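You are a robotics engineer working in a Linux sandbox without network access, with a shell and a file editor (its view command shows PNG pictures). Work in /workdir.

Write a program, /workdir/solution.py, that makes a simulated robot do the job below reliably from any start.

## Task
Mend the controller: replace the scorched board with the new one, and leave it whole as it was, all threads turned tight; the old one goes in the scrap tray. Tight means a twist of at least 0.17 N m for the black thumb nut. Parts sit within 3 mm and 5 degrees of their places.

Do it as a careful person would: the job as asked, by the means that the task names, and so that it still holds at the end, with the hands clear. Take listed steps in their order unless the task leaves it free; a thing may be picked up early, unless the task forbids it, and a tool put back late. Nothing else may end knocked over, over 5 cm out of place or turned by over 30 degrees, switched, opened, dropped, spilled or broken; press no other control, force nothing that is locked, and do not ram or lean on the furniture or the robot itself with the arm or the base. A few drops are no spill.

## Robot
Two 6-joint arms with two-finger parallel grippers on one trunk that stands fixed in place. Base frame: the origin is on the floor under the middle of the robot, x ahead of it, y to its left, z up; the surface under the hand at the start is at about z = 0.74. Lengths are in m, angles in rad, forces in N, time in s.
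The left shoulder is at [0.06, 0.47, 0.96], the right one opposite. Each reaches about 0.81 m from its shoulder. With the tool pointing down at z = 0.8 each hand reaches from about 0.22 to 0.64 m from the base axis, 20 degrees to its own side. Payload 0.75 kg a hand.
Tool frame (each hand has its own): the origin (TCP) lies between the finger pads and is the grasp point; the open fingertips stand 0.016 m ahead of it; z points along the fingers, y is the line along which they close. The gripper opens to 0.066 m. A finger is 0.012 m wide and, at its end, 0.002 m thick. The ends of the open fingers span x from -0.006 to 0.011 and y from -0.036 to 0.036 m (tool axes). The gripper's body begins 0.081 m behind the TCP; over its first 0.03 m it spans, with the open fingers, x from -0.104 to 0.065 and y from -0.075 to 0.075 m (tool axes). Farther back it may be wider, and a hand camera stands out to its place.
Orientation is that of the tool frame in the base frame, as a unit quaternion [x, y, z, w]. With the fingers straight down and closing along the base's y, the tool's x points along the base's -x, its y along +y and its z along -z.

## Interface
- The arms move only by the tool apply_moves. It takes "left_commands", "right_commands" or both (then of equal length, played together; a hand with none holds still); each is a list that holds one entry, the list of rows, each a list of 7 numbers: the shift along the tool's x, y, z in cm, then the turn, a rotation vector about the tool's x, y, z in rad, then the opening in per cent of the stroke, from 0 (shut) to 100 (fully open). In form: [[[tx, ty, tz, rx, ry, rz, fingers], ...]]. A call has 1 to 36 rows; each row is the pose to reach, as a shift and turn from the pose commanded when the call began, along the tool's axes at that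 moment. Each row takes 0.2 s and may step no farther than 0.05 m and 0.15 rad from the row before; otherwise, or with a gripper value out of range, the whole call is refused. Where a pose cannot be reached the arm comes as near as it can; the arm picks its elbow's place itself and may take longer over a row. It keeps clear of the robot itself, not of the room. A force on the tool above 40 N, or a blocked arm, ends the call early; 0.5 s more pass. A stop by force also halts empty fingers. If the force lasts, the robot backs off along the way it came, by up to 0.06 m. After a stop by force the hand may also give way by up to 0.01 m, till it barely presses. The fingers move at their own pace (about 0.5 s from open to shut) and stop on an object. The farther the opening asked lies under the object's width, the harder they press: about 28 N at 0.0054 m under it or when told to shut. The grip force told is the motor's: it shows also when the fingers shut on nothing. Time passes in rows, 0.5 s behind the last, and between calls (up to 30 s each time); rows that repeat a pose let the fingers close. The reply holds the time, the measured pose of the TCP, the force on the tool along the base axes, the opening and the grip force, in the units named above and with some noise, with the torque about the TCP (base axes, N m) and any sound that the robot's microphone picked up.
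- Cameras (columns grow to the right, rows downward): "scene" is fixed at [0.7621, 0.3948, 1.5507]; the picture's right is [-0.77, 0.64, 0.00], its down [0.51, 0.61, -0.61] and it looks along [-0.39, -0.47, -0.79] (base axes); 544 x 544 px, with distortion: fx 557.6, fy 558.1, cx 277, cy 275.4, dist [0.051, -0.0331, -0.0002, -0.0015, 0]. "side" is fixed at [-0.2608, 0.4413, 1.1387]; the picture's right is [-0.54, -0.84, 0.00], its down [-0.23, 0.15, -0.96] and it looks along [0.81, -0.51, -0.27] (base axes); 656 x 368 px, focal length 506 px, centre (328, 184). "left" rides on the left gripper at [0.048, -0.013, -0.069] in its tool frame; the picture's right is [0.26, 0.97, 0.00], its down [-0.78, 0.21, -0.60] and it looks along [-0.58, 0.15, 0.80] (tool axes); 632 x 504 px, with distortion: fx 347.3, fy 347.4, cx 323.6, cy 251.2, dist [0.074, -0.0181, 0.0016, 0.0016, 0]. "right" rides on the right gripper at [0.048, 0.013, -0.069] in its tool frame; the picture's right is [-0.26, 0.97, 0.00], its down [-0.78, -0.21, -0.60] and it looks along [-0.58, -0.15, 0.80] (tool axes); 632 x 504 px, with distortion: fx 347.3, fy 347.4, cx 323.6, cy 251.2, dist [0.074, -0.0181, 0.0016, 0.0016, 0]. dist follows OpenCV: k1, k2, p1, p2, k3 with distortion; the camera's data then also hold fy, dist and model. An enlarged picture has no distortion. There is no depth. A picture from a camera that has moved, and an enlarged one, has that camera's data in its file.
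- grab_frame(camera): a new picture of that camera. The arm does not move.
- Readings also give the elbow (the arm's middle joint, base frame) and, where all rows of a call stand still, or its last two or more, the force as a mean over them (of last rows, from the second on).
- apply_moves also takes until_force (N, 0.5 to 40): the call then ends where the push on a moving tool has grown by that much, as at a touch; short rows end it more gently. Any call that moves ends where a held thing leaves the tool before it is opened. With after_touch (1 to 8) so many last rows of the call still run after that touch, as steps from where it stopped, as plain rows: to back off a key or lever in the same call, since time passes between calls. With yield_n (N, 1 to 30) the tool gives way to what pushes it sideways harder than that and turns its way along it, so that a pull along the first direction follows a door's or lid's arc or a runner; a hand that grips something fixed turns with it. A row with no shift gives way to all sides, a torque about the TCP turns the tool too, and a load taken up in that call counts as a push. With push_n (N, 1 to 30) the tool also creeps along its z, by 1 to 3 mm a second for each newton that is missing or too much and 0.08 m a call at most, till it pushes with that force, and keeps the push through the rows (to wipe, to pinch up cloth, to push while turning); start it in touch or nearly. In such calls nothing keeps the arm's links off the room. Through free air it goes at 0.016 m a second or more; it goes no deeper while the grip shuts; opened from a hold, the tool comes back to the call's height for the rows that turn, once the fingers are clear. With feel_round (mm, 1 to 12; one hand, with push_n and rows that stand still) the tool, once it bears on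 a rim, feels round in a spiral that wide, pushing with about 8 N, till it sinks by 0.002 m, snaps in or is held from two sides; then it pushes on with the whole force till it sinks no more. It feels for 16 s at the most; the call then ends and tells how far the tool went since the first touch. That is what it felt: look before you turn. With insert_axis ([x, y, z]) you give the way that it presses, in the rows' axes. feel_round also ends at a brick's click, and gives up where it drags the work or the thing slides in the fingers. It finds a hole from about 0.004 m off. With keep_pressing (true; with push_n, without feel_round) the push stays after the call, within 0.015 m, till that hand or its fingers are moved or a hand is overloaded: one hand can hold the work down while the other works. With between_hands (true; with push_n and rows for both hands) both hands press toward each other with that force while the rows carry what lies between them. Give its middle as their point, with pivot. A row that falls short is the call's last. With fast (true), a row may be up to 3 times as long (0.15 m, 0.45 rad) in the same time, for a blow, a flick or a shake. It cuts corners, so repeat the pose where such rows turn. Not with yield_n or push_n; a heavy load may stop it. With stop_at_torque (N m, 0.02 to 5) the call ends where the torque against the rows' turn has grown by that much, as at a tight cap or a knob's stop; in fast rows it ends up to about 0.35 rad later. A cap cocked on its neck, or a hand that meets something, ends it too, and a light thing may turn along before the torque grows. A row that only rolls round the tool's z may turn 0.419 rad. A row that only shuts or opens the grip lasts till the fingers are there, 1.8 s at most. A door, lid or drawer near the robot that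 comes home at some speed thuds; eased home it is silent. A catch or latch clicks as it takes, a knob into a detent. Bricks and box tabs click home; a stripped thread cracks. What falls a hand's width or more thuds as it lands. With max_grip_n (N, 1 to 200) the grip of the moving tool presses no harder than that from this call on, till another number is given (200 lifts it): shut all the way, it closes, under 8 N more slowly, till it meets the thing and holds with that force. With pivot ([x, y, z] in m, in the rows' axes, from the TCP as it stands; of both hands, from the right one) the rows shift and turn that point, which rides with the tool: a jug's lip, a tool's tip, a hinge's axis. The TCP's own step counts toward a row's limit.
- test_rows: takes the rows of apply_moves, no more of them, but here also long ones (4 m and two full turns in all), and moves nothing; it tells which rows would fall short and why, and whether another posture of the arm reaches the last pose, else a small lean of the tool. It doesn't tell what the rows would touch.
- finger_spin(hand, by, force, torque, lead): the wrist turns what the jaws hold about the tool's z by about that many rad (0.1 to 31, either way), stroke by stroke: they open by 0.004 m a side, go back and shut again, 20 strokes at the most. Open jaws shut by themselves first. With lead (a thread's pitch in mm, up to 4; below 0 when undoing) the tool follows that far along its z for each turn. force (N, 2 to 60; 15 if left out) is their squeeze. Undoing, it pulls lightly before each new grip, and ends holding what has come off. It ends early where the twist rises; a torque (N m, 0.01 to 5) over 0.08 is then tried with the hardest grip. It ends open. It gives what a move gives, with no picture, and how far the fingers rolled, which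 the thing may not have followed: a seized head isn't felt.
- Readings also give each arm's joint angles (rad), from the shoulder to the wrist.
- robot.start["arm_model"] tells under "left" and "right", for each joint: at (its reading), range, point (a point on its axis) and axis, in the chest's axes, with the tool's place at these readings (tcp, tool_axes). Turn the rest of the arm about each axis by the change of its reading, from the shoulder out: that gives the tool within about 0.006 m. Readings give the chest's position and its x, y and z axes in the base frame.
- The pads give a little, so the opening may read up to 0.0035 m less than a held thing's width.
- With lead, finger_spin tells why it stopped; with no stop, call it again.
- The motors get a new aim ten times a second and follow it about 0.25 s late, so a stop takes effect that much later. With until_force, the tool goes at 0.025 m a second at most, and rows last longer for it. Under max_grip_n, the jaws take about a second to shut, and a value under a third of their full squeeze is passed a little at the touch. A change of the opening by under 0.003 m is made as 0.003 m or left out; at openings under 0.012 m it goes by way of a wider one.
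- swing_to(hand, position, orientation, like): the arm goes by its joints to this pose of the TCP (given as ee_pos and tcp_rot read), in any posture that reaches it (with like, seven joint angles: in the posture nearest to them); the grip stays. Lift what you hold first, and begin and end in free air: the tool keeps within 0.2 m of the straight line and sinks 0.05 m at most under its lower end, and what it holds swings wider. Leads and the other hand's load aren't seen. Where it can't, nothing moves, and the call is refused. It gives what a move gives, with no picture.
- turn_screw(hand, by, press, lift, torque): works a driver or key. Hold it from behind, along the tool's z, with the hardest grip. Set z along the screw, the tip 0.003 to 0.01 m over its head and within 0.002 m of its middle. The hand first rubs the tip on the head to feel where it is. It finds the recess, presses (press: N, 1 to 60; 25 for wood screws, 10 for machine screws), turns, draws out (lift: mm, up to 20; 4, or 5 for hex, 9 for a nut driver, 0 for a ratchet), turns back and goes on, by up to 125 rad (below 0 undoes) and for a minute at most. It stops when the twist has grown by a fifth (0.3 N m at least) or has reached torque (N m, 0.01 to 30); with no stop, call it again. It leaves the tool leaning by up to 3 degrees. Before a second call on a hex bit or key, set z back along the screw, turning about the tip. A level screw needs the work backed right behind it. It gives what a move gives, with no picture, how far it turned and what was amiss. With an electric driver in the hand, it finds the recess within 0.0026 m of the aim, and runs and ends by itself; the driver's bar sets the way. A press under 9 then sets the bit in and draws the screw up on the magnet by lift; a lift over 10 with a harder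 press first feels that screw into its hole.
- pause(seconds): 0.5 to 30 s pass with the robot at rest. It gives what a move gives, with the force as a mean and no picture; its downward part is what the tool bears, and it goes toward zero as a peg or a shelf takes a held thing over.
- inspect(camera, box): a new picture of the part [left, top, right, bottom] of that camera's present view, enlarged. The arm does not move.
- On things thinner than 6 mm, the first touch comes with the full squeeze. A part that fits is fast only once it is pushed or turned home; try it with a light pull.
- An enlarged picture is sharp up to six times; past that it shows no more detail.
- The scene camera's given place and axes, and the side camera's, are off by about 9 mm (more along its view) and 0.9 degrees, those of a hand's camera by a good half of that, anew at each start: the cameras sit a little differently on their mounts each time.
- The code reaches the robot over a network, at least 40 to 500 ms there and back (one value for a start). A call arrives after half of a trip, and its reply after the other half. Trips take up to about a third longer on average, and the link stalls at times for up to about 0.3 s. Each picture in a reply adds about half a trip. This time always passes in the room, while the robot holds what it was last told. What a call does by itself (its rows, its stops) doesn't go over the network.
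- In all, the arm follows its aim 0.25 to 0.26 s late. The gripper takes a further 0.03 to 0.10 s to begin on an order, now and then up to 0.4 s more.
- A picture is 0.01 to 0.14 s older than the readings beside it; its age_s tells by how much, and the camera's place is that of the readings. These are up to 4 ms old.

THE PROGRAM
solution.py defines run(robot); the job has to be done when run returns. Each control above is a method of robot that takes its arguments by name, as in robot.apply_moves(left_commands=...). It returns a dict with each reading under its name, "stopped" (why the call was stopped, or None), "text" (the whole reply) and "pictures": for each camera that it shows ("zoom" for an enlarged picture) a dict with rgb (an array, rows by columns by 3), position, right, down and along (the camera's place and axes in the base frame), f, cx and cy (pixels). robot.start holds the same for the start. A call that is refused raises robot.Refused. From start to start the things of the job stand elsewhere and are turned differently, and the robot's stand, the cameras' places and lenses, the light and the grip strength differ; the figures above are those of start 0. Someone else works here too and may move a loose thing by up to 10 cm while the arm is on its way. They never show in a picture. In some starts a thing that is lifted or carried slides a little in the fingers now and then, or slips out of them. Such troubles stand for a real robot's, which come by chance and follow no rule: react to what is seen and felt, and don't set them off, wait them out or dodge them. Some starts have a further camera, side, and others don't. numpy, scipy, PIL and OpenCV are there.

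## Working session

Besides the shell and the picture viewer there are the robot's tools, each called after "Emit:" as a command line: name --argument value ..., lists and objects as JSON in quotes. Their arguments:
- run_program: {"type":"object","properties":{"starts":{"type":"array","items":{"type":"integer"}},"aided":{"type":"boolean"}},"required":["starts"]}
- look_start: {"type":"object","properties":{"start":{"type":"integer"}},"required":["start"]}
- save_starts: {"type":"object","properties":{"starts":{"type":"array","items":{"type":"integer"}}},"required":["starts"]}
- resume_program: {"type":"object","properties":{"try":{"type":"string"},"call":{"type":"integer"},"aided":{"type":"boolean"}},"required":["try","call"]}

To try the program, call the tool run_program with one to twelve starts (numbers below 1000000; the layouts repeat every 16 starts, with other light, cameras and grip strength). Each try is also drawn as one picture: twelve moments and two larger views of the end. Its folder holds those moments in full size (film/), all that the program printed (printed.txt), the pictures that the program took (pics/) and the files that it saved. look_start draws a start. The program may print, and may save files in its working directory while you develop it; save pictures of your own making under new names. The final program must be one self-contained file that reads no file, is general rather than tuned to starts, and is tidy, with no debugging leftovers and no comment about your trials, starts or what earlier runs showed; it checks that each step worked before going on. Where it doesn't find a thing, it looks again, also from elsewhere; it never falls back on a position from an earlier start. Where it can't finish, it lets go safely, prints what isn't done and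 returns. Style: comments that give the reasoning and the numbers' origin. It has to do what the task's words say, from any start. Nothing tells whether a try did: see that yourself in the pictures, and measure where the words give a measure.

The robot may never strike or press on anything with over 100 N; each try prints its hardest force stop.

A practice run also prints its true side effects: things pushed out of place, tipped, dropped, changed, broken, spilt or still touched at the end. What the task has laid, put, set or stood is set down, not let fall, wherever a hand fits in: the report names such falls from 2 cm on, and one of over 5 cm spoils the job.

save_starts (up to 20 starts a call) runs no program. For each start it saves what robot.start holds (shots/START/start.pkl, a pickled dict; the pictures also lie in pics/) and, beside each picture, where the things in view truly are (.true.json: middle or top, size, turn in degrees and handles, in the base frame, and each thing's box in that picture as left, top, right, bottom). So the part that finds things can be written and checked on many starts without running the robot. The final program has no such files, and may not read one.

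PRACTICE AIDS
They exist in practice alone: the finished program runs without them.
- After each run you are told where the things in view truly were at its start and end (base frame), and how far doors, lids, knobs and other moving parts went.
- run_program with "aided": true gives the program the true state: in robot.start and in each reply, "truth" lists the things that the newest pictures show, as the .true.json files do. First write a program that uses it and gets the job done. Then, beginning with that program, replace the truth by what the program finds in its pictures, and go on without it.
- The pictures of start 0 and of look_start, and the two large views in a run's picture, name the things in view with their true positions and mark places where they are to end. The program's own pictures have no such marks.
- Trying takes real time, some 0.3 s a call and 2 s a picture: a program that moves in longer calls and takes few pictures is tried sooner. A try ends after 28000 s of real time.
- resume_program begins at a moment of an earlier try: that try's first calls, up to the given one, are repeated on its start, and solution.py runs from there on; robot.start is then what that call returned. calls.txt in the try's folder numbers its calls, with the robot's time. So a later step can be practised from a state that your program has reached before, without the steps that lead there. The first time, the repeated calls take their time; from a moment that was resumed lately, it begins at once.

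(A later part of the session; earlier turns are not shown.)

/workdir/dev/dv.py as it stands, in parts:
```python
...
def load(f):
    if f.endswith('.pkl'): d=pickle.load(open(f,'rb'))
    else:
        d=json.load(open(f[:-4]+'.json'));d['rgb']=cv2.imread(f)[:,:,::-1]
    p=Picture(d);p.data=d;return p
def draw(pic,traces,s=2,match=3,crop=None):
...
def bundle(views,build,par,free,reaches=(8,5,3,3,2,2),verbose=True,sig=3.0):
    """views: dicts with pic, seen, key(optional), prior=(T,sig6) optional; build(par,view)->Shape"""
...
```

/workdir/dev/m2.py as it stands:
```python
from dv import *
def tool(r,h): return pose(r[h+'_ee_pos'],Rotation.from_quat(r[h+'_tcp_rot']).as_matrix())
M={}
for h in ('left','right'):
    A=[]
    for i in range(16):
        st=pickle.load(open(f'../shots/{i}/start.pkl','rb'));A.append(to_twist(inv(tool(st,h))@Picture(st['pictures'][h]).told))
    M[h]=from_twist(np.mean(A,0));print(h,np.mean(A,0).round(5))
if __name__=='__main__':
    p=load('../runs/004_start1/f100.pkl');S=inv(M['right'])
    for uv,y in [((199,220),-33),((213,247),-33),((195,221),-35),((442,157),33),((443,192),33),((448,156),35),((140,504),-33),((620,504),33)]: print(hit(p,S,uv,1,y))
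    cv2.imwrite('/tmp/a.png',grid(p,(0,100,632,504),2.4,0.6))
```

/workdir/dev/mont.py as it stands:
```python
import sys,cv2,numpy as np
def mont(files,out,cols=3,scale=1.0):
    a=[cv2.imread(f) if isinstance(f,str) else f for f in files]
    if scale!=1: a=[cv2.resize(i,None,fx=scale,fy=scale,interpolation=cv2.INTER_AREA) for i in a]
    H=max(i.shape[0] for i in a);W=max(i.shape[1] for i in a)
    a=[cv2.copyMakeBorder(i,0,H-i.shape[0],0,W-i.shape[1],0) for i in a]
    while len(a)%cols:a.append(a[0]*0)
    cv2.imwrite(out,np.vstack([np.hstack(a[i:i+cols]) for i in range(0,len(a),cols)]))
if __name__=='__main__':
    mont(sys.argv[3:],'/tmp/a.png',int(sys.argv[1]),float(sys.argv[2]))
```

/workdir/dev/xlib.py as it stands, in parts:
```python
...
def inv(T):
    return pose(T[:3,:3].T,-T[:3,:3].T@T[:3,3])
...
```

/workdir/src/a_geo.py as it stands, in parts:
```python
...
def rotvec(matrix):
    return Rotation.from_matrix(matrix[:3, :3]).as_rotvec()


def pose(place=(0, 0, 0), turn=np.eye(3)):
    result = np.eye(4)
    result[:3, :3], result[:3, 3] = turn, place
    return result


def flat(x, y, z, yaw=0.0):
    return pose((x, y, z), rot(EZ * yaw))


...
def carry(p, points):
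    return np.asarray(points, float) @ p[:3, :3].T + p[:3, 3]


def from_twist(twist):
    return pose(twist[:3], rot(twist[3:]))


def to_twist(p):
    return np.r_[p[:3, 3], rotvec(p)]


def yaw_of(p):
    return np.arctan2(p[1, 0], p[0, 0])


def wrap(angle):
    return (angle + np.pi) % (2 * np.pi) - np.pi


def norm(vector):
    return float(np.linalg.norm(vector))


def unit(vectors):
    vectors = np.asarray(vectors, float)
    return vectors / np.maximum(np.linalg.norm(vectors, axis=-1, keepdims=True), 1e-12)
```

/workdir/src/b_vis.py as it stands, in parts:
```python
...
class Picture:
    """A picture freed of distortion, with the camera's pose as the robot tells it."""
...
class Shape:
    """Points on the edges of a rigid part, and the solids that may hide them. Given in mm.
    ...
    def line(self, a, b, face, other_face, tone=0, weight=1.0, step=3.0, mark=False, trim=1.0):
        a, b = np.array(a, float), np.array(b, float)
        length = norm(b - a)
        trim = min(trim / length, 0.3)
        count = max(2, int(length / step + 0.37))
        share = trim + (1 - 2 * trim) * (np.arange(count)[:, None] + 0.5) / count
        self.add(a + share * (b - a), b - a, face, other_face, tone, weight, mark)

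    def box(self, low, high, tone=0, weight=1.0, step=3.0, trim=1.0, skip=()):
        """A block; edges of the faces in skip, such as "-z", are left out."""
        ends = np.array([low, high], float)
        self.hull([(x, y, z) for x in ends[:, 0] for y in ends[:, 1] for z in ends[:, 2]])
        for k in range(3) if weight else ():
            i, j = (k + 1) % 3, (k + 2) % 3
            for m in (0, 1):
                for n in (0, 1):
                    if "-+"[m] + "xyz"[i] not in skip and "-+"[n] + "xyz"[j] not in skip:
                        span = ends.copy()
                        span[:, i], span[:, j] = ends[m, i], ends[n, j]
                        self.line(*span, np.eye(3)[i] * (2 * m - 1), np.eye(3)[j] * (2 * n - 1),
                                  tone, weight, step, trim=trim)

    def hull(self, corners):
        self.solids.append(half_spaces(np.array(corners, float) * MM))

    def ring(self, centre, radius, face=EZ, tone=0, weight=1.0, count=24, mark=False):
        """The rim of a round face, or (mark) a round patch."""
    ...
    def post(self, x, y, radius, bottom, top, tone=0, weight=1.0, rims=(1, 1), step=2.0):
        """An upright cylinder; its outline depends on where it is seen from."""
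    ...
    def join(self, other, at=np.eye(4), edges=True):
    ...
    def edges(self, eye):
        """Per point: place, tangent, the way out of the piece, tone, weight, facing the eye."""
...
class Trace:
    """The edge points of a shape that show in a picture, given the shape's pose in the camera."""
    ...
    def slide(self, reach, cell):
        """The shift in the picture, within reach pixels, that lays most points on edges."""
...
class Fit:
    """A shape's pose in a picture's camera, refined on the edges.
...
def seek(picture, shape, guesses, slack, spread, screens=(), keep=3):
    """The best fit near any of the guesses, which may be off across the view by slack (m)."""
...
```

```bash
cd /workdir/dev; cat > m6.py <<'E'
from dv import *
from m2 import M,tool
FP=dict(xa=0.19,xb=10.62,zt=13.94,t0=2.45,sa=16.,st=14.6,toe=4.35,xc=10.,sc=9.2)
def fingers(w,p=FP,y0=0):
    s=Shape()
    for side in(-1,1):
        def sec(d):
            y=side*(w/2+y0+p['toe']*d/45);yo=y+side*(p['t0']+p['st']*d/45);z=p['zt']-d;xa=p['xa']-p['sa']*d/45;xc=p['xc']+p['sc']*d/45
            return [(xa,y,z),(xc+0.6,y,z),(xc,yo,z),(xa,yo,z)]
        a,b,c,_=sec(0)
        s.line(a,b,-side*EY,EZ,-1,step=1);s.line(a,sec(62)[0],-side*EY,-EX,-1,step=2);s.line(c,sec(36)[2],EX,side*EY,-1,step=1.5)
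        s.hull(sec(0)+sec(70))
    return s
def handeye(pic,h,w):
    sh=fingers(w);sh.solids=[];g=inv(M[h]);best=[]
    for dz in np.arange(-18,18.1,3):
        T=pose((0,0,dz*MM))@g
        t=Trace(pic,sh,T);sc,s=t.slide(60,3)
        T=pose((*(s/pic.f*0.085),0))@T
        best.append(Fit(pic,sh,g,np.r_[[0.01]*3,[0.005]*3],begin=T,reach=10))
    return max(best,key=lambda a:a.merit)
HP=dict(L=76,W=33,z0=14,z1=74,F=20,Fz=88,nx=63,nr=11,nz0=78,nz1=88,hr=3,sz0=27,sz1=58.5,sw=1.2,sp=8,sr=4.5,sy=38,sz=7,sx=38,sd=16,gz=89)
def hood(p,v=None):
    s=Shape()
    s.box((-p['L'],-p['W'],p['z0']),(p['L'],p['W'],p['z1']),trim=3)
    s.box((-p['L'],-p['W'],0),(p['L'],p['W'],p['z0']),trim=3,weight=0.3,skip=('+z',))
    s.box((-p['F'],-p['F'],p['z1']),(p['F'],p['F'],p['Fz']),-1,step=2,trim=3)
    for side in(-1,1):
        for k in range(-6,7):
            for e in(-1,1):
                s.line((k*p['sp']+e*p['sw'],side*p['W'],p['sz0']),(k*p['sp']+e*p['sw'],side*p['W'],p['sz1']),side*EY,e*EX,-1,0.5,8,mark=True)
        s.post(side*p['nx'],0,p['nr'],p['nz0'],p['nz1'],-1)
        s.ring((side*p['nx'],0,p['nz1']),p['hr'],tone=-1,count=10,mark=True)
    return s
if __name__=='__main__':
    E=handeye(load('../runs/004_start1/f100.pkl'),'right',66.1);print(E.share,to_twist(inv(M['right'])@inv(E.seen)))
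    W=flat(0.309,-0.042,0.74,-54*DEG);views=[]
    for k in range(7):
        pic=load(f'../runs/004_start1/v{k}.pkl');r=pic.data['read'];T=pic.told@inv(M['right'])
        scr=Shape().join(fingers(66),E.seen).solids
        g=E.seen@inv(T)@W
        f=seek(pic,hood(HP),[g@flat(0,0,dz,a*DEG) for a in(-4,0,4) for dz in (-0.012,0,0.012)],0.03,np.r_[[0.02]*3,[0.1]*3],scr)
        views.append(dict(pic=pic,seen=f.seen,screens=scr,T=T))
    views.append(dict(pic=load('../runs/003_start1/pics/003_zoom.png'),seen=pickle.load(open('/tmp/S.pkl','rb'))))
    par=bundle(views,hood,HP,['W','z0','F','Fz','nx','nr','nz0','nz1','hr','sw','sp'],reaches=(4,3,3,2,2))
    for v in views[:7]:
        true=W@inv(v['seen'])@E.seen;print((true[:3,3]-v['T'][:3,3])*1e3,rotvec(true@inv(v['T']))/DEG)
    mont([draw(v['pic'],v['trace'],1) for v in [views[i] for i in (0,2,3,4,5,7)]],'/tmp/a.png',3,0.9)
E
python3 m6.py
```

```text
left [ 0.0478 -0.0128 -0.0691 -0.5438 -0.4182  1.2641]
right [ 0.0477  0.0129 -0.0693 -0.4475 -0.5822  1.7591]
0.9699248120300752 [-0.0002 -0.0013 -0.0012  0.0059  0.0026  0.0032]
W=32.96(0.01) z0=13.61(0.07) F=20.00(0.01) Fz=88.44(0.05) nx=63.32(0.03) nr=10.72(0.02) nz0=79.41(0.08) nz1=87.69(0.05) hr=3.08(0.03) sw=1.22(0.03) sp=8.10(0.01)
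[[0.84 0.83 0.56 0.76 0.79 0.78 0.82 0.87]
 [0.38 0.41 0.69 0.4  0.41 0.41 0.41 0.45]]
[-4.9945  6.5453  1.2526] [ 3.1436  1.7024 -2.4396]
[-3.5176  6.885   0.604 ] [ 3.3075  1.4488 -2.6422]
[-3.5684  7.7989  2.3819] [ 1.7943  3.2367 -2.2395]
[-1.506   6.2464  0.0072] [ 3.2752  0.7015 -2.8019]
[-2.9157  6.6083 -0.0994] [ 3.2275  1.1513 -2.6775]
[-3.2636  5.2127 -0.201 ] [ 2.7366  2.0576 -2.083 ]
[-4.3885  6.9209  0.8311] [ 3.1193  1.0549 -2.3863]
```

View /tmp/a.png

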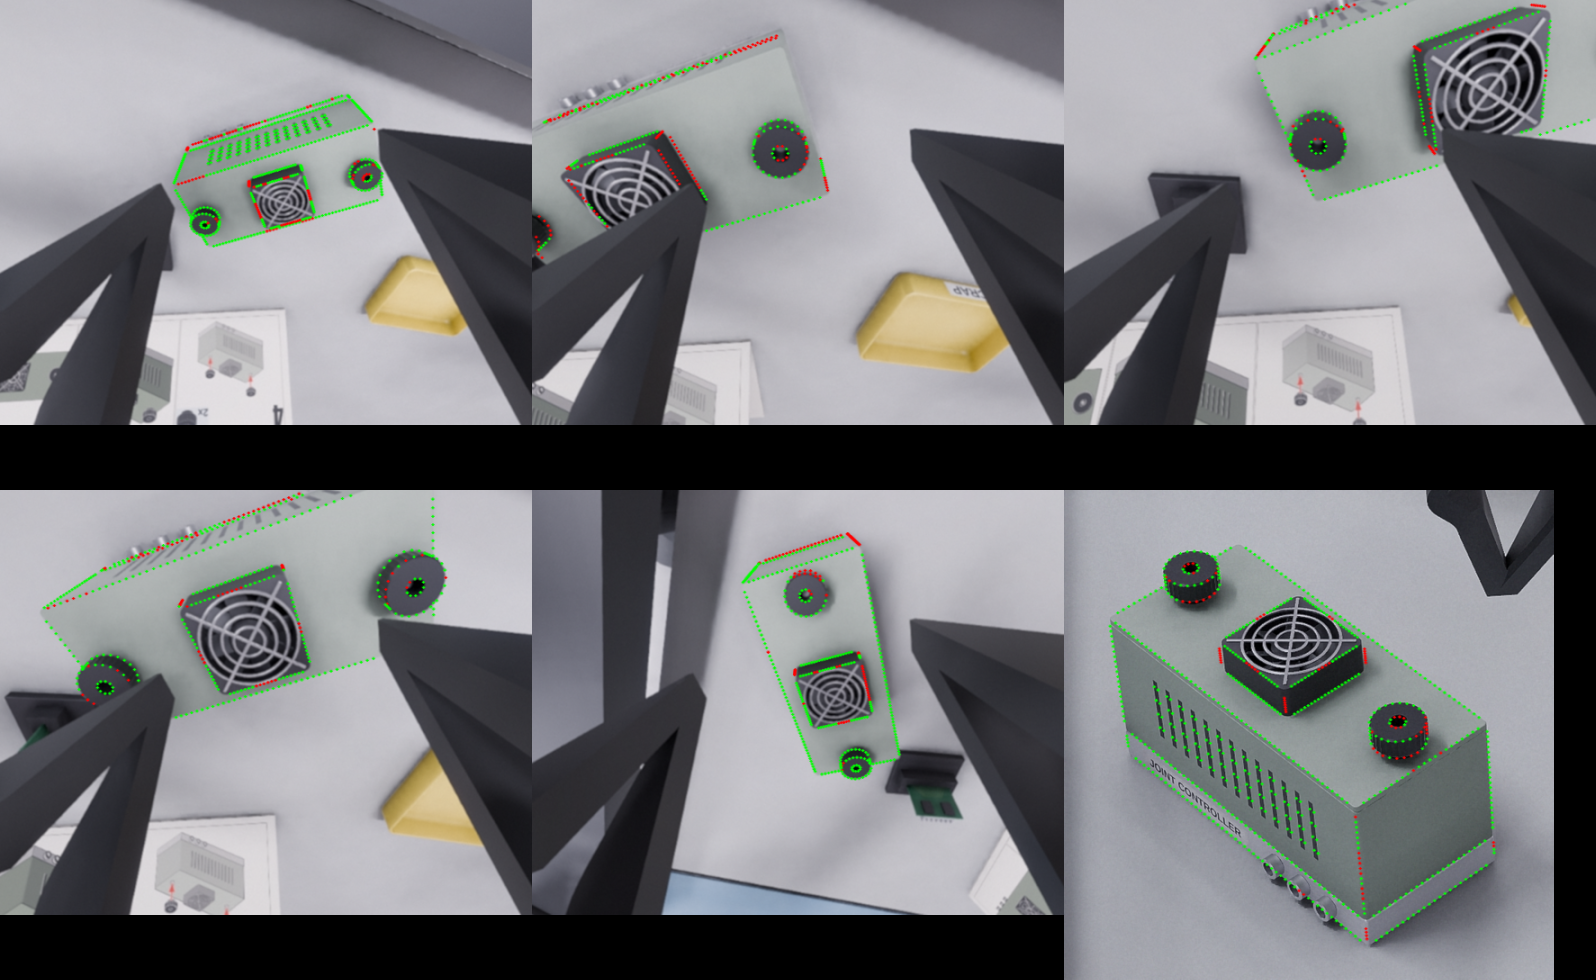

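```bash
cd /workdir/src; cat > c_models.py <<'E'

# ---------------------------------------------------------------------------
# The parts, in mm, measured in enlarged pictures. Each stands on z = 0.
# The controller's x runs along it, and its sockets are on its -y side.
# ---------------------------------------------------------------------------

BENCH = 0.74
STUD_X = 63.0
HOOD_FOOT, HOOD_TOP, FAN_TOP = 14.0, 74.0, 88.3
NUT_RADIUS, NUT_HEIGHT = 10.8, 14.0


def finger_shape(width):
    """Both fingers in the tool's axes: wedges whose inner faces spread by 5.5 degrees."""
    shape = Shape()
    for side in (-1, 1):
        def section(back):
            inner = side * (width / MM / 2 + 0.0967 * back)
            outer = inner + side * (2.45 + 0.324 * back)
            far, near, z = 0.2 - 0.355 * back, 10.0 + 0.204 * back, 13.9 - back
            return [(far, inner, z), (near + 0.6, inner, z), (near, outer, z), (far, outer, z)]
        tip = section(0)
        shape.line(tip[0], tip[1], -side * EY, EZ, -1, step=1)
        shape.line(tip[0], section(62)[0], -side * EY, -EX, -1, step=2)
        shape.line(tip[2], section(36)[2], EX, side * EY, -1, step=1.5)
        shape.hull(tip + section(70))
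    return shape


def nut_shape():
    shape = Shape()
    shape.post(0, 0, NUT_RADIUS, 5.2, NUT_HEIGHT - 0.2, -1)
    shape.ring((0, 0, NUT_HEIGHT), 3.05, tone=-1, count=10, mark=True)
    return shape


def hood_shape():
    shape = Shape()
    shape.box((-76, -33, HOOD_FOOT), (76, 33, HOOD_TOP), trim=3, upright=0.3)
    shape.box((-20, -20, HOOD_TOP), (20, 20, FAN_TOP), -1, step=2, trim=3, upright=0)
    for side in (-1, 1):
        for slit in range(-6, 7):
            for way in (-1, 1):
                x = 8.1 * slit + 1.2 * way
                shape.line((x, 33 * side, 27), (x, 33 * side, 58.5), side * EY, way * EX, -1, 0.5,
                           step=8, mark=True)
    return shape


def plinth_shape():
    shape = Shape()
    shape.box((-76, -33, 0), (76, 33, HOOD_FOOT), trim=3, weight=0.3, skip=("+z",), upright=0)
    return shape

E
python3 - <<'E'
s=open('b_vis.py').read()
s=s.replace("trim=1.0, skip=()):","trim=1.0, skip=(), upright=1.0):")
s=s.replace('''        """A block; edges of the faces in skip, such as "-z", are left out."""''','''        """A block, without the edges of the faces in skip; upright weighs its upright edges."""''')
s=s.replace("for k in range(3) if weight else ():","for k in np.flatnonzero(weight * np.array([1, 1, upright])):")
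s=s.replace("tone, weight, step, trim=trim)","tone, weight * (upright if k == 2 else 1), step, trim=trim)")
open('b_vis.py','w').write(s)
E
cat > d_arm.py <<'E'

# ---------------------------------------------------------------------------
# Moving: soft joints with friction, whose readings are some degrees off.
# ---------------------------------------------------------------------------

STROKE = 0.066
JOINTS = [0, 1, 3, 4, 5, 6]         # the third of the seven readings is a dummy
DOWN = np.diag([-1.0, 1.0, -1.0])   # fingers down, closing along y


class Trouble(Exception):
    """A step didn't work, and trying again is no use."""


def hand_down(x, y, z, yaw=0.0):
    return pose((x, y, z), rot(EZ * yaw) @ DOWN)


def raised(p, height):
    return pose(EZ * height) @ p


def gap(a, b):
    """The twist, in base axes and about a's origin, that takes pose a to pose b."""
    return np.r_[b[:3, 3] - a[:3, 3], rotvec(b[:3, :3] @ a[:3, :3].T)]


class Chain:
    """An arm's kinematics, from the model that the robot gives."""

    def __init__(self, model, chest):
        self.rest = np.array(model["at"])[JOINTS]
        self.limits = np.array(model["range"])[JOINTS]
        self.points = np.array(model["point"])[JOINTS] + chest
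        self.axes = unit(np.array(model["axis"])[JOINTS])
        u, _, v = np.linalg.svd(np.array(model["tool_axes"]).T)
        self.tool = pose(np.array(model["tcp"]) + chest, u @ v)
        self.shoulder = self.points[1]

    def unfold(self, angles):
        """The tool's pose, and each joint's point and axis."""
        link, points, axes = np.eye(4), [], []
        for point, axis, turn in zip(self.points, self.axes, angles - self.rest):
            points.append(carry(link, point))
            axes.append(link[:3, :3] @ axis)
            spin = rot(axis * turn)
            link = link @ pose(point - spin @ point, spin)
        return link @ self.tool, np.array(points), np.array(axes)

    def forward(self, angles):
        return self.unfold(angles)[0]

    def rates(self, angles):
        tool, points, axes = self.unfold(angles)
        return tool, np.vstack([np.cross(axes, tool[:3, 3] - points).T, axes.T])

    def solve(self, target, seed):
        """The angles nearest to the seed for a pose, or the nearest that the elbow allows."""
        angles = np.array(seed, float)
        for _ in range(40):
            tool, rates = self.rates(angles)
            step = np.linalg.solve(rates.T @ rates + 1e-6 * np.eye(6), rates.T @ gap(tool, target))
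            before = angles
            angles = angles + step / max(1, np.abs(step).max() / 0.4)
            angles[2] = max(angles[2], ELBOW_STRAIGHT + 0.02)
            if np.abs(angles - before).max() < 1e-6:
                break
        return angles


ELBOW_STRAIGHT = np.arctan2(0.06, 0.30)     # the upper arm is cranked by 0.06 m


class Arm:
    """Takes a hand to true poses.

    The estimator supplies what the readings are off by (`error`: six joint offsets and a
    shift). Friction lets each joint stop short of its aim on either side, by up to 0.02 rad
    at the shoulder, which is 12 mm at the hand. So every row aims beyond its goal by that
    play, joint by joint, and the play is learnt from where the joints come to rest.
    """

    def __init__(self, robot, name):
        self.robot, self.name = robot, name
        self.side = 1 if name == "left" else -1
        self.chain = Chain(robot.start["arm_model"][name], np.array(robot.start["chest position"]))
        self.error = np.zeros(9)
        self.take(robot.start)
        self.aim = self.chain.forward(self.angles)
        self.opening = self.width
        self.play = np.c_[np.zeros(6), np.ones(6)]
        self.play_doubt = np.array([np.diag([0.005, 0.25]) ** 2] * 6)
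        self.mount = inv(self.read) @ Picture(robot.start["pictures"][name]).told

    def take(self, reply):
        """Keeps a reply's readings. The pose is read more finely than the joint angles."""
        self.reply = reply
        self.read = pose(reply[self.name + "_ee_pos"],
                         Rotation.from_quat(reply[self.name + "_tcp_rot"]).as_matrix())
        self.angles = self.chain.solve(self.read, np.array(reply[self.name + "_joint angles"])[JOINTS])
        self.width = reply[self.name + "_width"]
        self.force = np.array(reply.get(self.name + "_mean force", reply[self.name + "_contact_force"]))

    def pose_at(self, angles, error=None):
        error = self.error if error is None else error
        return pose(error[6:]) @ self.chain.forward(angles + error[:6])

    @property
    def pose(self):
        return self.pose_at(self.angles)

    def angles_for(self, target, seed=None):
        """The readings at a true pose, elbow up, and with the wrist's roll within its range."""
        if seed is None:
            way = (target @ pose((0, 0, -0.2)))[:3, 3] - self.chain.shoulder
            heading = np.arctan2(way[1], way[0])
            seed = np.array([-self.side * heading, 0.4, 1.3, 0, 1.4, 0])
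            seed[5] = rotvec(inv(self.chain.forward(seed)) @ target)[2] * np.sign(
                self.chain.axes[5] @ self.chain.tool[:3, 2])
        angles = self.chain.solve(pose(-self.error[6:]) @ target, seed + self.error[:6]) - self.error[:6]
        angles[5] = wrap(angles[5])
        return angles

    def reaches(self, target, bend=0.3):
        """Whether a pose is within the joints' ranges, with the elbow still bent that much."""
        angles = self.angles_for(target)
        low, high = self.chain.limits.T
        return (norm(gap(self.pose_at(angles), target)) < 1e-3 and angles[2] > ELBOW_STRAIGHT + bend
                and np.all((angles > low + 0.1) & (angles < high - 0.1)))

    def usual_play(self, angles):
        """Half the play of each joint; the shoulder's grows with the arm's overhang."""
        overhang = norm((self.chain.unfold(angles)[1][4] - self.chain.shoulder)[:2])
        return np.array([0.0032, 0.004 + 0.028 * overhang, 0.0085, 0.0038, 0.007, 0.0038])

    def send(self, aims, opening=None, **options):
        """Plays joint aims as rows, with rows put in where a step would be too long."""
        self.opening = self.opening if opening is None else opening
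        fingers = float(np.clip(100 * self.opening / STROKE, 0, 100))
        poses, last = [], self.aim
        for aim in aims:
            step = to_twist(inv(last) @ self.chain.forward(aim))
            count = int(max(norm(step[:3]) / 0.045, norm(step[3:]) / 0.14)) + 1
            poses += [last @ from_twist(step * (k + 1) / count) for k in range(count)]
            last = poses[-1]
        while poses:
            turned = np.cumsum([norm(gap(a, b)[3:]) for a, b in zip([self.aim] + poses, poses)])
            count = min(36, int(np.sum(turned < 3.0)))
            rows = [[*(to_twist(inv(self.aim) @ p) * (100, 100, 100, 1, 1, 1)).round(5).tolist(), fingers]
                    for p in poses[:count]]
            self.take(self.robot.apply_moves(**{self.name + "_commands": [rows]}, **options))
            self.aim, poses = poses[count - 1], poses[count:]
            if self.reply["stopped"]:
                self.lose_aim()
                return False
        return True

    def lose_aim(self):
        """After a stop, or a call that moves by itself, the aim is only known to be nearby."""
        self.aim = self.chain.forward(self.angles + self.play[:, 0])
        self.play_doubt[:, 0, 0] += 0.008 ** 2

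    def path(self, target, step):
        """Readings along a straight line. The turn follows the joints, so the roll can't wrap."""
        start, goal = self.pose, self.angles_for(target)
        count = int(max(norm(gap(start, target)[:3]) / step, np.abs(goal - self.angles).max() / 0.11)) + 1
        angles = []
        for share in np.arange(1, count) / count:
            seed = self.angles + share * (goal - self.angles)
            place = start[:3, 3] + share * (target[:3, 3] - start[:3, 3])
            angles.append(self.angles_for(pose(place, self.pose_at(seed)[:3, :3]), seed))
        return np.array(angles + [goal])

    def follow(self, path, opening=None, free=True, **options):
        """One pass along a path of readings. In free air it also teaches the play."""
        start = self.angles
        steps = np.diff(np.vstack([start, path]), axis=0)
        half = self.usual_play(path[-1])
        ways = np.sign(steps) * (np.abs(path[-1] - start) + np.abs(steps) > 0.06 * half)
        middle, reach = self.play[:, 0], self.play[:, 1] * half
        # Take up the play first, so that all joints set off together. At the end let the aim
        # back to the middle of the play, where the joints don't creep on.
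        aims = [start + middle + 0.8 * ways[0] * reach, *(path + middle + ways * reach)]
        aims += [aims[-1]] * 2 + [path[-1] + middle]
        if not self.send(aims, opening, **options):
            return False
        self.play_doubt[:, 0, 0] += (0.0005 + 0.006 * min(np.abs(path[-1] - start)[:3].max(), 1)) ** 2
        for j in range(6) if free else ():
            way, moved = ways[-1, j], self.angles[j] - start[j]
            if len(path) < 3 and abs(moved) > 0.001:
                way = np.sign(moved)
            if way:
                lead = way * max(way * aims[-1][j], way * aims[-2][j]) - self.angles[j]
                rates, doubt = np.array([1, way * half[j]]), self.play_doubt[j]
                gain = doubt @ rates / (rates @ doubt @ rates + (0.12 * half[j]) ** 2)
                self.play[j] += gain * (lead - rates @ self.play[j])
                self.play[j, 1] = np.clip(self.play[j, 1], 0.4, 1.8)
                self.play_doubt[j] = doubt - np.outer(gain, rates @ doubt) + np.diag([0, 0.02]) ** 2
        return True

    def move(self, target, within=0.004, opening=None, step=0.035, tries=5):
        """Goes straight to a true pose in free air, and corrects until it is that near (m)."""
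        for _ in range(tries):
            if not self.follow(self.path(target, step), opening):
                return False
            miss = gap(self.pose, target)
            # A turn counts by what it does 3 cm from the fingertips; height matters least.
            if max(norm(miss[:3] * (1, 1, 0.6)), 0.03 * norm(miss[3:])) < within:
                break
        return True

    def grip(self, opening, **options):
        """Sets the fingers. Two still rows also give the force as a mean."""
        aim = self.chain.solve(self.aim, self.angles)
        return self.send([aim] * 4, opening, **options)

E
cat > e_world.py <<'E'

# ---------------------------------------------------------------------------
# Knowing: one Kalman filter for the arms' errors and the places of the things.
# ---------------------------------------------------------------------------

class Estimate:
    """Named blocks of unknowns with a joint covariance.

    A thing that stands on the bench has x, y and yaw. Seeing it gives six numbers, so the
    other three, and every further look, go to correct the arm that carries the camera.
    """

    def __init__(self):
        self.value, self.doubt, self.slots = np.zeros(0), np.zeros((0, 0)), {}

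    def set(self, name, value, spread):
        if name not in self.slots:
            self.slots[name] = np.arange(len(value)) + len(self.value)
            self.value = np.r_[self.value, value]
            self.doubt = np.pad(self.doubt, (0, len(value)))
        slots = self.slots[name]
        self.value[slots] = value
        self.doubt[slots], self.doubt[:, slots] = 0, 0
        self.loosen(name, spread)

    def loosen(self, name, spread):
        self.doubt[self.slots[name], self.slots[name]] += np.square(spread)

    def __getitem__(self, name):
        return self.value[self.slots[name]]

    def __contains__(self, name):
        return name in self.slots

    def linearise(self, names, model):
        """A modelled pose, and its rates (in its own axes) over all unknowns."""
        expected = model(*(self[name] for name in names))
        rates = np.zeros((6, len(self.value)))
        for slot in np.concatenate([self.slots[name] for name in names]):
            nudged = self.value.copy()
            nudged[slot] += 1e-5
            rates[:, slot] = to_twist(inv(expected) @ model(*(nudged[self.slots[n]] for n in names))) / 1e-5
        return expected, rates

    def expect(self, names, model):
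        expected, rates = self.linearise(names, model)
        return expected, rates @ self.doubt @ rates.T

    def update(self, names, model, seen, noise):
        """Takes in a measured pose; repeated, since the first guess may be degrees off."""
        before = self.value.copy()
        for _ in range(3):
            expected, rates = self.linearise(names, model)
            gain = self.doubt @ rates.T @ np.linalg.inv(rates @ self.doubt @ rates.T + noise)
            self.value = before + gain @ (to_twist(inv(expected) @ seen) + rates @ (self.value - before))
        self.doubt = self.doubt - gain @ rates @ self.doubt
        self.doubt = (self.doubt + self.doubt.T) / 2

E
cd ../dev; cat > dbg.py <<'E'

import pickle
np.set_printoptions(precision=2, suppress=True, linewidth=220)
def keep(robot,arm,name,cam=None,box=None,extra=None):
    cam=cam or arm.name
    r=robot.grab_frame(camera=cam) if box is None else robot.inspect(camera=cam,box=[int(b) for b in box])
    p=dict(r['pictures'][cam if box is None else 'zoom'])
    p['cam']=cam;p['read']={k:v for k,v in arm.reply.items() if k not in('pictures','text')};p['box']=box;p['extra']=extra
    pickle.dump(p,open(name+'.pkl','wb'));cv2.imwrite(name+'.png',np.asarray(p['rgb'])[:,:,::-1])
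    return Picture(p)
def said(arm): return [l for l in arm.reply['text'].split('\n') if not l.startswith(('left_','right_','chest','t:','left joints','right joints'))]
def truth(r,name): return [t for t in r.get('truth',{}).get('things',[]) if t['name']==name] if isinstance(r.get('truth'),dict) else [t for t in r.get('truth',[]) if t['name']==name]
def handeye(pic,mount,w):
    sh=finger_shape(w);sh.solids=[];g=inv(mount);best=[]
    for dz in np.arange(-18,18.1,3):
        T=pose((0,0,dz*MM))@g
        t=Trace(pic,sh,T);sc,s=t.slide(60,3)
        T=pose((*(s/pic.f*0.085),0))@T
        best.append(Fit(pic,sh,g,np.r_[[0.01]*3,[0.005]*3],begin=T,reach=10))
    return max(best,key=lambda a:a.merit)
def whole_shape():
    s=hood_shape().join(plinth_shape())
    for x in(-1,1): s.join(nut_shape(),pose((x*STUD_X*MM,0,HOOD_TOP*MM)))
    return s
E
cat > e3.py <<'E'
def run(robot):
    A={h:Arm(robot,h) for h in('left','right')}
    t=truth(robot.start,'controller base')[0];W=flat(*t['centre'][:2],BENCH,t['yaw']*DEG);yaw=wrap(yaw_of(W)+np.pi/2)
    for h,o in (('right','left'),('left','right')):
        a=A[h];b=A[o];b.take(robot.pause(seconds=0.5));a.take(b.reply)
        b.move(hand_down(0.30,b.side*0.40,1.0),0.02)
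        a.move(hand_down(0.33,a.side*0.25,0.95),0.02)
        for w in (0.066,0.044,0.022):
            a.grip(w);keep(robot,a,f'{h}_w{int(w*1e3)}')
        a.grip(0.066)
        k=0
        c=carry(W,(-a.side*0.02,0,0))
        def go(T):
            nonlocal k
            errs=[]
            for i in range(3):
                a.follow(a.path(T,0.035));errs.append(gap(a.pose,T)[:3]*1e3)
            print(h,k,*errs,gap(a.pose,T)[3:]/DEG,'mid',a.play[:,0]*1e3,'sc',a.play[:,1],a.reply['stopped'])
            keep(robot,a,f'{h}_v{k:02d}');k+=1
        for r in (0,0.8,1.6,0,-0.8,-1.6):
            go(hand_down(c[0],c[1],0.91,yaw+r))
        for d in ((0,0,0.87),(0,0,0.86),(0.003,0,0.86),(0,0.003,0.86),(0,0,0.87),(-0.05,0,0.98),(0.03,a.side*0.06,0.9)):
            go(hand_down(c[0]+d[0],c[1]+d[1],d[2],yaw))
        a.move(raised(a.pose,0.08),0.02)
E
cat > mk.sh <<'E'
#!/bin/bash
cd /workdir/dev; cat /workdir/src/[a-e]_*.py dbg.py "$@" > /workdir/solution.py; python3 -m py_compile /workdir/solution.py
E
./mk.sh e3.py; python3 -c "
import pickle;print(pickle.load(open('../runs/004_start1/v0.pkl','rb'))['truth'][:1])"
```

```text
[{'name': 'controller base', 'centre': [0.309, -0.042, 0.78], 'size': [0.152, 0.066, 0.081], 'yaw': -54.0, 'tilt': 0, 'foot_top_z': [0.74, 0.821]}]
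```

Emit:
run_program --starts '[5,17]' --aided true

```text
start 5: the program ran to its end; ended at 202 s after 126 calls; force stops 0; side effects: none; picture: runs/006_start5/film.png
truly, at the start (base frame, m): controller base middle [0.311, -0.047, 0.78], turned -66.0 degrees; fan hood middle [0.311, -0.047, 0.791], turned -66.0 degrees; board middle [0.425, -0.197, 0.773], turned -97.0 degrees; black thumb nut middle [0.285, 0.011, 0.821], turned -66.0 degrees; black thumb nut middle [0.336, -0.105, 0.821], turned -66.0 degrees; scrap top [0.395, 0.23, 0.744], turned -90.0 degrees; scrap tray middle [0.395, 0.23, 0.754], turned -90.0 degrees; card rest middle [0.425, -0.194, 0.751], turned -97.0 degrees; controller leaflet middle [0.635, 0.075, 0.873], turned -105.0 degrees
truly, at the end (base frame, m): controller base middle [0.311, -0.047, 0.78], turned -66.0 degrees; fan hood middle [0.311, -0.047, 0.791], turned -66.0 degrees; board middle [0.425, -0.197, 0.773], turned -97.0 degrees; black thumb nut middle [0.285, 0.011, 0.821], turned -66.0 degrees; black thumb nut middle [0.336, -0.105, 0.821], turned -66.0 degrees; scrap top [0.395, 0.23, 0.744], turned -90.0 degrees; scrap tray middle [0.395, 0.23, 0.754], turned -90.0 degrees; card rest middle [0.425, -0.194, 0.751], turned -97.0 degrees; controller leaflet middle [0.635, 0.075, 0.873], turned -105.0 degrees
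truly, parts that move: mailer right inner wall turns from 90 (shut) to 0 (open) degrees: 0 at the start, 0 to 0 on the way, 0 at the end
 -3.89 -4.27] sc [0.81 1.04 0.48 0.4  0.44 0.41] None
right 12 [-2.67 -2.97 -2.1 ] [-0.17  0.03  1.9 ] [1.33 1.23 1.7 ] [ 0.32 -0.4  -0.24] mid [ -1.74 -11.09   3.19   5.13   0.65  -1.19] sc [0.81 1.05 0.65 0.46 0.4  0.4 ] None
left 0 [ 0.57 -1.93  6.4 ] [-2.53  2.07  2.3 ] [ 0.17 -0.53  0.  ] [-0.02  0.11  0.1 ] mid [ -0.83 -17.4    2.79   3.79  -2.78  -4.04] sc [0.56 0.8  0.55 1.13 0.94 1.06] None
left 1 [-0.73  1.07 -4.3 ] [-0.13  0.77  1.9 ] [ 0.97 -0.33  1.3 ] [-0.23  0.12  0.04] mid [ -2.5  -17.75   4.26   5.17  -1.64  -4.39] sc [0.53 0.79 0.5  0.72 0.48 1.1 ] None
left 2 [-1.13 -1.03 -1.2 ] [-3.03 -1.13 -1.1 ] [-3.53 -1.23 -1.  ] [ 0.19 -0.12  3.91] mid [ 11.25 -17.84   9.41  -0.25  -5.6  149.12] sc [0.4  0.78 0.48 0.5  0.51 1.8 ] None
left 3 [-1.43 -3.13  3.9 ] [ 0.57 -0.83  3.8 ] [ 0.77 -1.13  4.1 ] [-0.15 -0.38 -0.01] mid [ 17.12 -17.77  -6.34  -9.24   5.58 173.36] sc [0.66 0.78 0.77 0.54 0.6  0.68] None
left 4 [-0.03 -0.83  0.3 ] [ 0.17 -0.23 -0.3 ] [ 0.17 -0.83  1.4 ] [-0.23  0.04 -0.27] mid [ 17.37 -18.02  -9.15  -7.22   4.79 171.65] sc [0.66 0.77 0.66 0.45 0.53 0.46] None
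left 5 [-0.13 -0.13  0.  ] [ 0.37 -0.53 -0.2 ] [ 0.27 -0.23 -0.2 ] [0.   0.   0.15] mid [ 17.15 -17.28 -12.39  -7.23   6.26 173.78] sc [0.66 0.79 0.76 0.46 0.56 0.56] None
left 6 [-0.53  1.07 -1.7 ] [-0.03  0.37  1.  ] [ 0.67 -0.33  3.  ] [-0.06 -0.25 -0.13] mid [ 17.3  -22.96  -6.74  -9.46   3.64 175.51] sc [0.63 0.73 0.93 0.4  0.6  0.58] None
left 7 [ 0.97  0.07 -2.1 ] [-0.23  0.87 -3.7 ] [-0.83  0.27 -2.  ] [ 0.18  0.27 -0.13] mid [ 14.95 -20.51  -6.06  -3.72   2.39 167.72] sc [0.56 0.8  0.77 0.4  0.43 0.46] None
left 8 [ 0.27  0.37 -2.8 ] [-0.33  0.37 -2.5 ] [-0.63  0.77 -2.4 ] [0.11 0.02 0.1 ] mid [ 15.63 -18.79  -1.27  -5.69  -1.23 174.71] sc [0.59 0.85 0.69 0.42 0.4  0.52] None
left 9 [ 0.27 -1.13  4.9 ] [0.07 0.37 1.7 ] [ 1.07 -0.83  3.8 ] [-0.22 -0.05 -0.24] mid [ 15.9  -21.83  -9.08  -9.26   7.58 178.27] sc [0.59 0.97 0.45 0.45 0.4  0.4 ] None
left 10 [ 0.67 -1.93  0.5 ] [ 0.37  0.47 -0.8 ] [ 0.27  0.97 -1.1 ] [ 0.36 -0.04  0.1 ] mid [ 15.54 -16.53 -11.4   -9.8    6.58 175.12] sc [0.57 0.81 0.49 0.49 0.4  0.48] None
left 11 [-1.63 -8.73  3.2 ] [ 3.07 -4.53 -6.8 ] [ 0.97 -1.63 -9.8 ] [ 0.87  0.3  -0.13] mid [ 21.42  12.64 -85.18 -10.41  37.88 175.11] sc [0.6  1.01 1.26 0.48 0.86 0.67] None
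left 12 [-11.43  16.47  -2.6 ] [-1.93 -0.23 11.8 ] [-1.23  0.27  3.4 ] [-0.15 -0.38 -0.13] mid [ 29.17 -48.95  43.81  -9.63 -20.64 188.84] sc [0.72 1.1  1.8  0.45 0.94 0.73] None

start 17: the program ran to its end; ended at 240 s after 128 calls; force stops 0; side effects: none; picture: runs/006_start17/film.png
truly, at the start (base frame, m): controller base middle [0.309, -0.042, 0.78], turned -54.0 degrees; fan hood middle [0.309, -0.042, 0.791], turned -54.0 degrees; board middle [0.463, -0.153, 0.773], turned -77.0 degrees; black thumb nut middle [0.272, 0.009, 0.821], turned -54.0 degrees; black thumb nut middle [0.345, -0.093, 0.821], turned -54.0 degrees; scrap top [0.445, 0.23, 0.744], turned -90.0 degrees; scrap tray middle [0.445, 0.23, 0.754], turned -90.0 degrees; card rest middle [0.462, -0.149, 0.751], turned -77.0 degrees
truly, at the end (base frame, m): controller base middle [0.309, -0.042, 0.78], turned -54.0 degrees; fan hood middle [0.309, -0.042, 0.791], turned -54.0 degrees; board middle [0.463, -0.153, 0.773], turned -77.0 degrees; black thumb nut middle [0.272, 0.009, 0.821], turned -54.0 degrees; black thumb nut middle [0.345, -0.093, 0.821], turned -54.0 degrees; scrap top [0.445, 0.23, 0.744], turned -90.0 degrees; scrap tray middle [0.445, 0.23, 0.754], turned -90.0 degrees; card rest middle [0.462, -0.149, 0.751], turned -77.0 degrees; controller leaflet middle [0.685, -0.123, 0.873], turned -72.0 degrees
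truly, parts that move: mailer right inner wall turns from 90 (shut) to 0 (open) degrees: 0 at the start, 0 to 0 on the way, 0 at the end
.07  0.25] mid [-2.33 -9.68  3.2   7.42 -1.51 -3.44] sc [0.74 0.89 0.46 0.48 0.41 0.64] None
right 12 [-1.84 -0.98 -0.9 ] [2.36 0.72 2.6 ] [0.76 0.82 1.7 ] [ 0.29 -0.15  0.11] mid [  1.75 -11.89   3.73   1.28  -1.61   0.84] sc [0.73 0.91 0.55 0.52 0.4  0.51] None
left 0 [ 3.74 -0.82  4.1 ] [-3.16  0.58 -1.4 ] [-0.46  0.58  2.3 ] [ 0.14 -0.07  0.11] mid [ 0.35 -4.83 -0.16  1.87 -2.83  2.94] sc [0.6  1.05 0.55 1.12 0.43 0.66] None
left 1 [0.24 0.28 1.4 ] [ 0.64 -0.72  3.8 ] [-0.76  0.08 -1.8 ] [0.   0.   0.27] mid [-0.7  -5.87 -0.9   4.33 -1.    0.29] sc [0.53 1.09 0.4  0.41 0.4  0.71] None
left 2 [ 0.64 -0.92  6.7 ] [-0.56 -0.52  3.1 ] [-1.06  0.48  1.9 ] [-0.1   0.05 -0.02] mid [  0.32 -11.15   1.44   5.79  -0.94  -1.79] sc [0.43 1.03 0.4  0.4  0.41 0.76] None
left 3 [ 1.74 -0.42  1.9 ] [-0.56 -0.02 -1.8 ] [-0.36  0.18  0.6 ] [ 0.07  0.14 -0.  ] mid [  0.5  -11.02   0.32   3.55  -0.85  -1.29] sc [0.44 1.03 0.4  0.44 0.4  0.77] None
left 4 [ 0.04  0.88 -2.3 ] [ 0.24 -0.12  0.8 ] [ 0.54 -0.02 -0.6 ] [-0.11  0.01 -0.08] mid [ -1.11 -10.54   0.8    5.05  -1.12  -3.14] sc [0.47 1.05 0.4  0.43 0.4  0.72] None
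left 5 [ 0.54 -0.22 -0.4 ] [ 0.84 -0.22 -0.3 ] [-0.66 -0.22 -0.3 ] [0.05 0.1  0.02] mid [ -1.6  -10.    -1.35   3.97  -0.75  -2.9 ] sc [0.47 1.06 0.44 0.4  0.4  0.72] None
left 6 [ 0.24 -0.42 -0.2 ] [ 0.54 -0.72 -1.6 ] [-0.56  0.48  0.4 ] [-0.14  0.07  0.25] mid [ -1.89 -10.03   1.88   3.38  -5.93  -0.16] sc [0.47 1.06 0.4  0.4  0.47 0.6 ] None
left 7 [-0.46  0.08 -3.1 ] [-0.16  0.28 -0.8 ] [-0.66  0.08 -0.6 ] [ 0.07  0.14 -0.11] mid [-1.55 -8.57  2.32  5.31 -6.11 -3.97] sc [0.48 1.09 0.42 0.4  0.52 0.62] None
left 8 [ 0.14 -0.12  0.7 ] [-0.16  0.28  1.3 ] [ 0.34 -0.22  0.  ] [-0.22 -0.07  0.25] mid [-1.48 -9.    1.91  4.21 -5.29  0.7 ] sc [0.46 1.06 0.4  0.41 0.4  0.73] None
left 9 [-0.26  0.28  3.4 ] [0.84 0.48 2.4 ] [-0.56 -0.72  2.1 ] [-0.22 -0.07 -0.11] mid [ -1.94 -12.81   4.     4.97  -4.25  -1.38] sc [0.4  1.2  0.46 0.41 0.4  0.64] None
left 10 [-0.76 -0.12  0.2 ] [-0.16 -0.52 -0.2 ] [-0.86  0.08 -0.3 ] [0.07 0.14 0.11] mid [  1.04 -18.83   5.11   3.46  -5.09   2.99] sc [0.46 0.96 0.45 0.42 0.4  0.67] None
left 11 [ 1.44 -0.22  0.  ] [ 0.24 -0.62 -0.6 ] [ 0.34  0.38 -4.6 ] [ 0.47  0.03 -0.11] mid [ -1.86 -10.18  -0.48   2.41  -0.71  -2.24] sc [0.46 0.9  0.52 0.43 0.4  0.77] None
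left 12 [-0.76 -0.92  1.3 ] [ 0.04 -0.52  1.3 ] [0.04 0.88 0.4 ] [ 0.33  0.11 -0.  ] mid [ -0.02 -13.67  -0.56   2.43  -1.62   1.42] sc [0.49 0.88 0.51 0.44 0.4  0.68] None
```

```bash
cd /workdir/dev; sed -i 's/\[a-c\]_/[a-e]_/' dv.py; cat >> dv.py <<'E'
exec(open('/workdir/dev/dbg.py').read())
def tool(r,h): return pose(r[h+'_ee_pos'],Rotation.from_quat(r[h+'_tcp_rot']).as_matrix())
MOUNT={'left':from_twist(np.array([0.0478,-0.0128,-0.0691,-0.5438,-0.4182,1.2641])),'right':from_twist(np.array([0.0477,0.0129,-0.0693,-0.4475,-0.5822,1.7591]))}
E
cat > m7.py <<'E'
from dv import *
from scipy.optimize import least_squares
st=pickle.load(open('../shots/1/start.pkl','rb'))
out={}
for run,W in (('006_start5',flat(0.311,-0.047,0.74,-66*DEG)),('006_start17',flat(0.309,-0.042,0.74,-54*DEG))):
  for h in('right','left'):
    Es=[]
    for w in (66,44,22):
        pic=load(f'../runs/{run}/{h}_w{w}.pkl');f=handeye(pic,MOUNT[h],pic.data['read'][h+'_width']);Es.append(f.seen)
        print(run,h,pic.data['read'][h+'_width'],'%.2f'%f.share,to_twist(inv(Es[0])@f.seen)*1e3)
    E=Es[0];scr=Shape().join(finger_shape(0.066),E).solids;D=[];corr=np.eye(4)
    for k in range(13):
        pic=load(f'../runs/{run}/{h}_v{k:02d}.pkl');T=tool(pic.data['read'],h)
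        g=E@inv(corr@T)@W
        if k==0: f=seek(pic,whole_shape(),[g@flat(0,0,dz,a*DEG) for a in(-4,0,4) for dz in (-0.012,0,0.012)],0.03,np.r_[[0.02]*3,[0.1]*3],scr)
        else: f=seek(pic,whole_shape(),[g],0.006,np.r_[[0.003]*3,[0.01]*3],scr)
        corr=W@inv(f.seen)@E@inv(T)
        D.append((T,np.array(pic.data['read'][h+'_joint angles'])[JOINTS],f.seen,f.doubt,f.share,pic.told))
    out[run,h]=(E,W,D)
pickle.dump(out,open('/tmp/cal.pkl','wb'))
E
python3 m7.py; cat > m8.py <<'E'
from dv import *
from scipy.optimize import least_squares
st=pickle.load(open('../shots/1/start.pkl','rb'))
out=pickle.load(open('/tmp/cal.pkl','rb'))
for (run,h),(E,W,D) in out.items():
    ch=Chain(st['arm_model'][h],np.array(st['chest position']))
    Q=[ch.solve(d[0],d[1]) for d in D]
    def res(x,show=False):
        R=[]
        for q,d in zip(Q,D):
            T=pose(x[6:9])@ch.forward(q+x[:6]);Et=E@from_twist(np.r_[x[9:11],0,x[11:13],0])
            Tm=W@flat(0,0,0,x[13])@inv(d[2])@Et
            e=gap(T,Tm);R.append(e/np.r_[[0.0005]*3,[0.003]*3])
            if show: print('   ',e[:3]*1e3,e[3:]/DEG,'%.2f'%d[4],((d[5]@inv(MOUNT[h]))[:3,3]-d[0][:3,3])*1e3)
        return np.r_[np.concatenate(R),x[:6]/0.05,x[6:9]/0.004,x[9:11]/0.01,x[11:13]/0.01,x[13]/0.01]
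    s=least_squares(res,np.zeros(14),x_scale=0.01,loss='soft_l1');x=s.x
    print(run,h,'dq',x[:6]/DEG,'dp',x[6:9]*1e3,'axis at',x[9:11]*1e3,'tilt',x[11:13]/DEG)
    if h=='right':res(x,True)
E
python3 m8.py
```

```text
006_start5 right 0.0659 0.98 [0. 0. 0. 0. 0. 0.]
006_start5 right 0.0442 0.97 [-0.29 -0.01  0.41 -0.24 -2.18 -0.06]
006_start5 right 0.0221 0.92 [-0.21  0.01  0.02  1.29 -5.32  1.1 ]
006_start5 left 0.0659 0.96 [0. 0. 0. 0. 0. 0.]
006_start5 left 0.0442 0.99 [-0.32  0.07  0.56 -1.44 -2.25 -1.3 ]
006_start5 left 0.0221 0.98 [ 0.02 -0.19 -0.5   0.1  -2.52 -5.64]
006_start17 right 0.066 0.94 [0. 0. 0. 0. 0. 0.]
006_start17 right 0.0439 0.95 [ 0.08  0.01 -0.31 -0.08 -1.6  -0.63]
006_start17 right 0.0221 0.98 [-0.22 -0.02  0.3   0.11 -3.05 -2.18]
006_start17 left 0.066 0.98 [0. 0. 0. 0. 0. 0.]
006_start17 left 0.0439 1.00 [ 0.06 -0.04 -0.28 -0.74 -2.47 -1.04]
006_start17 left 0.0221 1.00 [-0.07 -0.1  -0.22 -0.29 -3.22 -4.69]
006_start5 right dq [ 0.92  0.97 -0.92 -2.45  0.1   1.02] dp [-0.59 -1.38  1.51] axis at [ 1.7  -0.05] tilt [0.15 0.38]
    [ 0.06  0.   -0.05] [0.06 0.07 0.02] 0.85 [0.59 0.08 0.03]
    [-0.1  -0.06  0.07] [-0.07  0.14  0.07] 0.84 [ 0.26 -0.    0.22]
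    [ 0.16  0.07 -0.04] [ 0.03 -0.02  0.07] 0.86 [1.05 0.13 0.08]
    [-0.24 -0.18  0.08] [ 0.02 -0.11 -0.02] 0.82 [ 0.66 -0.08  0.34]
    [ 0.26 -0.47 -0.2 ] [-0.08 -0.33  0.04] 0.91 [ 1.01 -0.48  0.01]
    [-0.01  0.08 -0.07] [0.09 0.11 0.05] 0.84 [ 0.56  0.19 -0.01]
    [ 0.1  -0.19 -0.1 ] [ 0.21  0.09 -0.  ] 0.81 [ 0.69  0.1  -0.13]
    [ 0.08 -0.13  0.09] [-0.02  0.01  0.06] 0.80 [ 0.58 -0.12 -0.13]
    [-0.09  0.22  0.22] [ 0.05 -0.14  0.04] 0.79 [0.61 0.23 0.28]
    [-0.02  0.04  0.02] [ 0.01 -0.08 -0.08] 0.80 [ 0.7  -0.04  0.11]
    [-0.11  0.   -0.39] [ 0.03 -0.07 -0.04] 0.79 [ 0.79 -0.06 -0.28]
    [-0.14  0.18 -0.03] [-0.09 -0.02 -0.09] 0.86 [ 0.81  0.08 -0.13]
    [0.04 0.37 0.49] [-0.38  0.47 -0.15] 0.91 [ 0.56 -0.19  0.29]
006_start5 left dq [ 0.35  0.99 -1.25 -0.22  0.2  -1.71] dp [ 0.51  2.87 -0.4 ] axis at [ 1.53 -0.01] tilt [0.02 0.17]
006_start17 right dq [-0.71 -0.83  0.9   2.91 -2.25  0.14] dp [-3.54 -0.55 -3.76] axis at [ 1.21 -0.01] tilt [0.03 0.32]
    [-0.04 -0.28 -0.07] [ 0.25 -0.03  0.03] 0.84 [ 1.03 -0.4  -0.15]
    [-0.31  0.12 -0.48] [-0.04  0.1   0.01] 0.87 [ 0.86 -0.25 -0.56]
    [0.11 0.56 0.07] [-0.25  0.07 -0.04] 0.90 [ 1.02  0.18 -0.13]
    [ 0.03 -0.05  0.21] [-0.02  0.06  0.01] 0.84 [ 1.09 -0.38 -0.04]
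    [ 0.2 -0.3  0. ] [ 0.12  0.24 -0.04] 0.95 [ 0.84 -0.44 -0.14]
    [ 0.4   0.17 -0.06] [0.01 0.14 0.05] 0.96 [ 0.81 -0.09 -0.31]
    [-0.35  0.44 -0.24] [ 0.19 -0.09 -0.04] 0.80 [ 0.46  0.1  -0.16]
    [0.29 0.2  0.  ] [-0.3   0.05 -0.12] 0.80 [ 1.03 -0.43 -0.04]
    [-0.05  0.14 -0.11] [ 0.   -0.12 -0.03] 0.78 [ 0.61 -0.29  0.11]
    [-0.11  0.24 -0.27] [-0.1  -0.39 -0.07] 0.78 [0.99 0.11 0.01]
    [-0.15 -0.12 -0.2 ] [ 0.04 -0.52 -0.07] 0.79 [ 0.8  -0.52 -0.1 ]
    [ 0.99 -1.5   1.24] [0.23 0.74 0.23] 0.88 [ 0.81 -0.2   0.25]
    [-1.76 -0.62  1.13] [-0.22 -0.64  0.18] 0.33 [ 0.84 -0.31  0.06]
006_start17 left dq [-0.67  1.11 -1.32 -0.25  2.42 -1.56] dp [ 1.08 -0.54  1.58] axis at [1.45 0.1 ] tilt [0.25 0.3 ]
```

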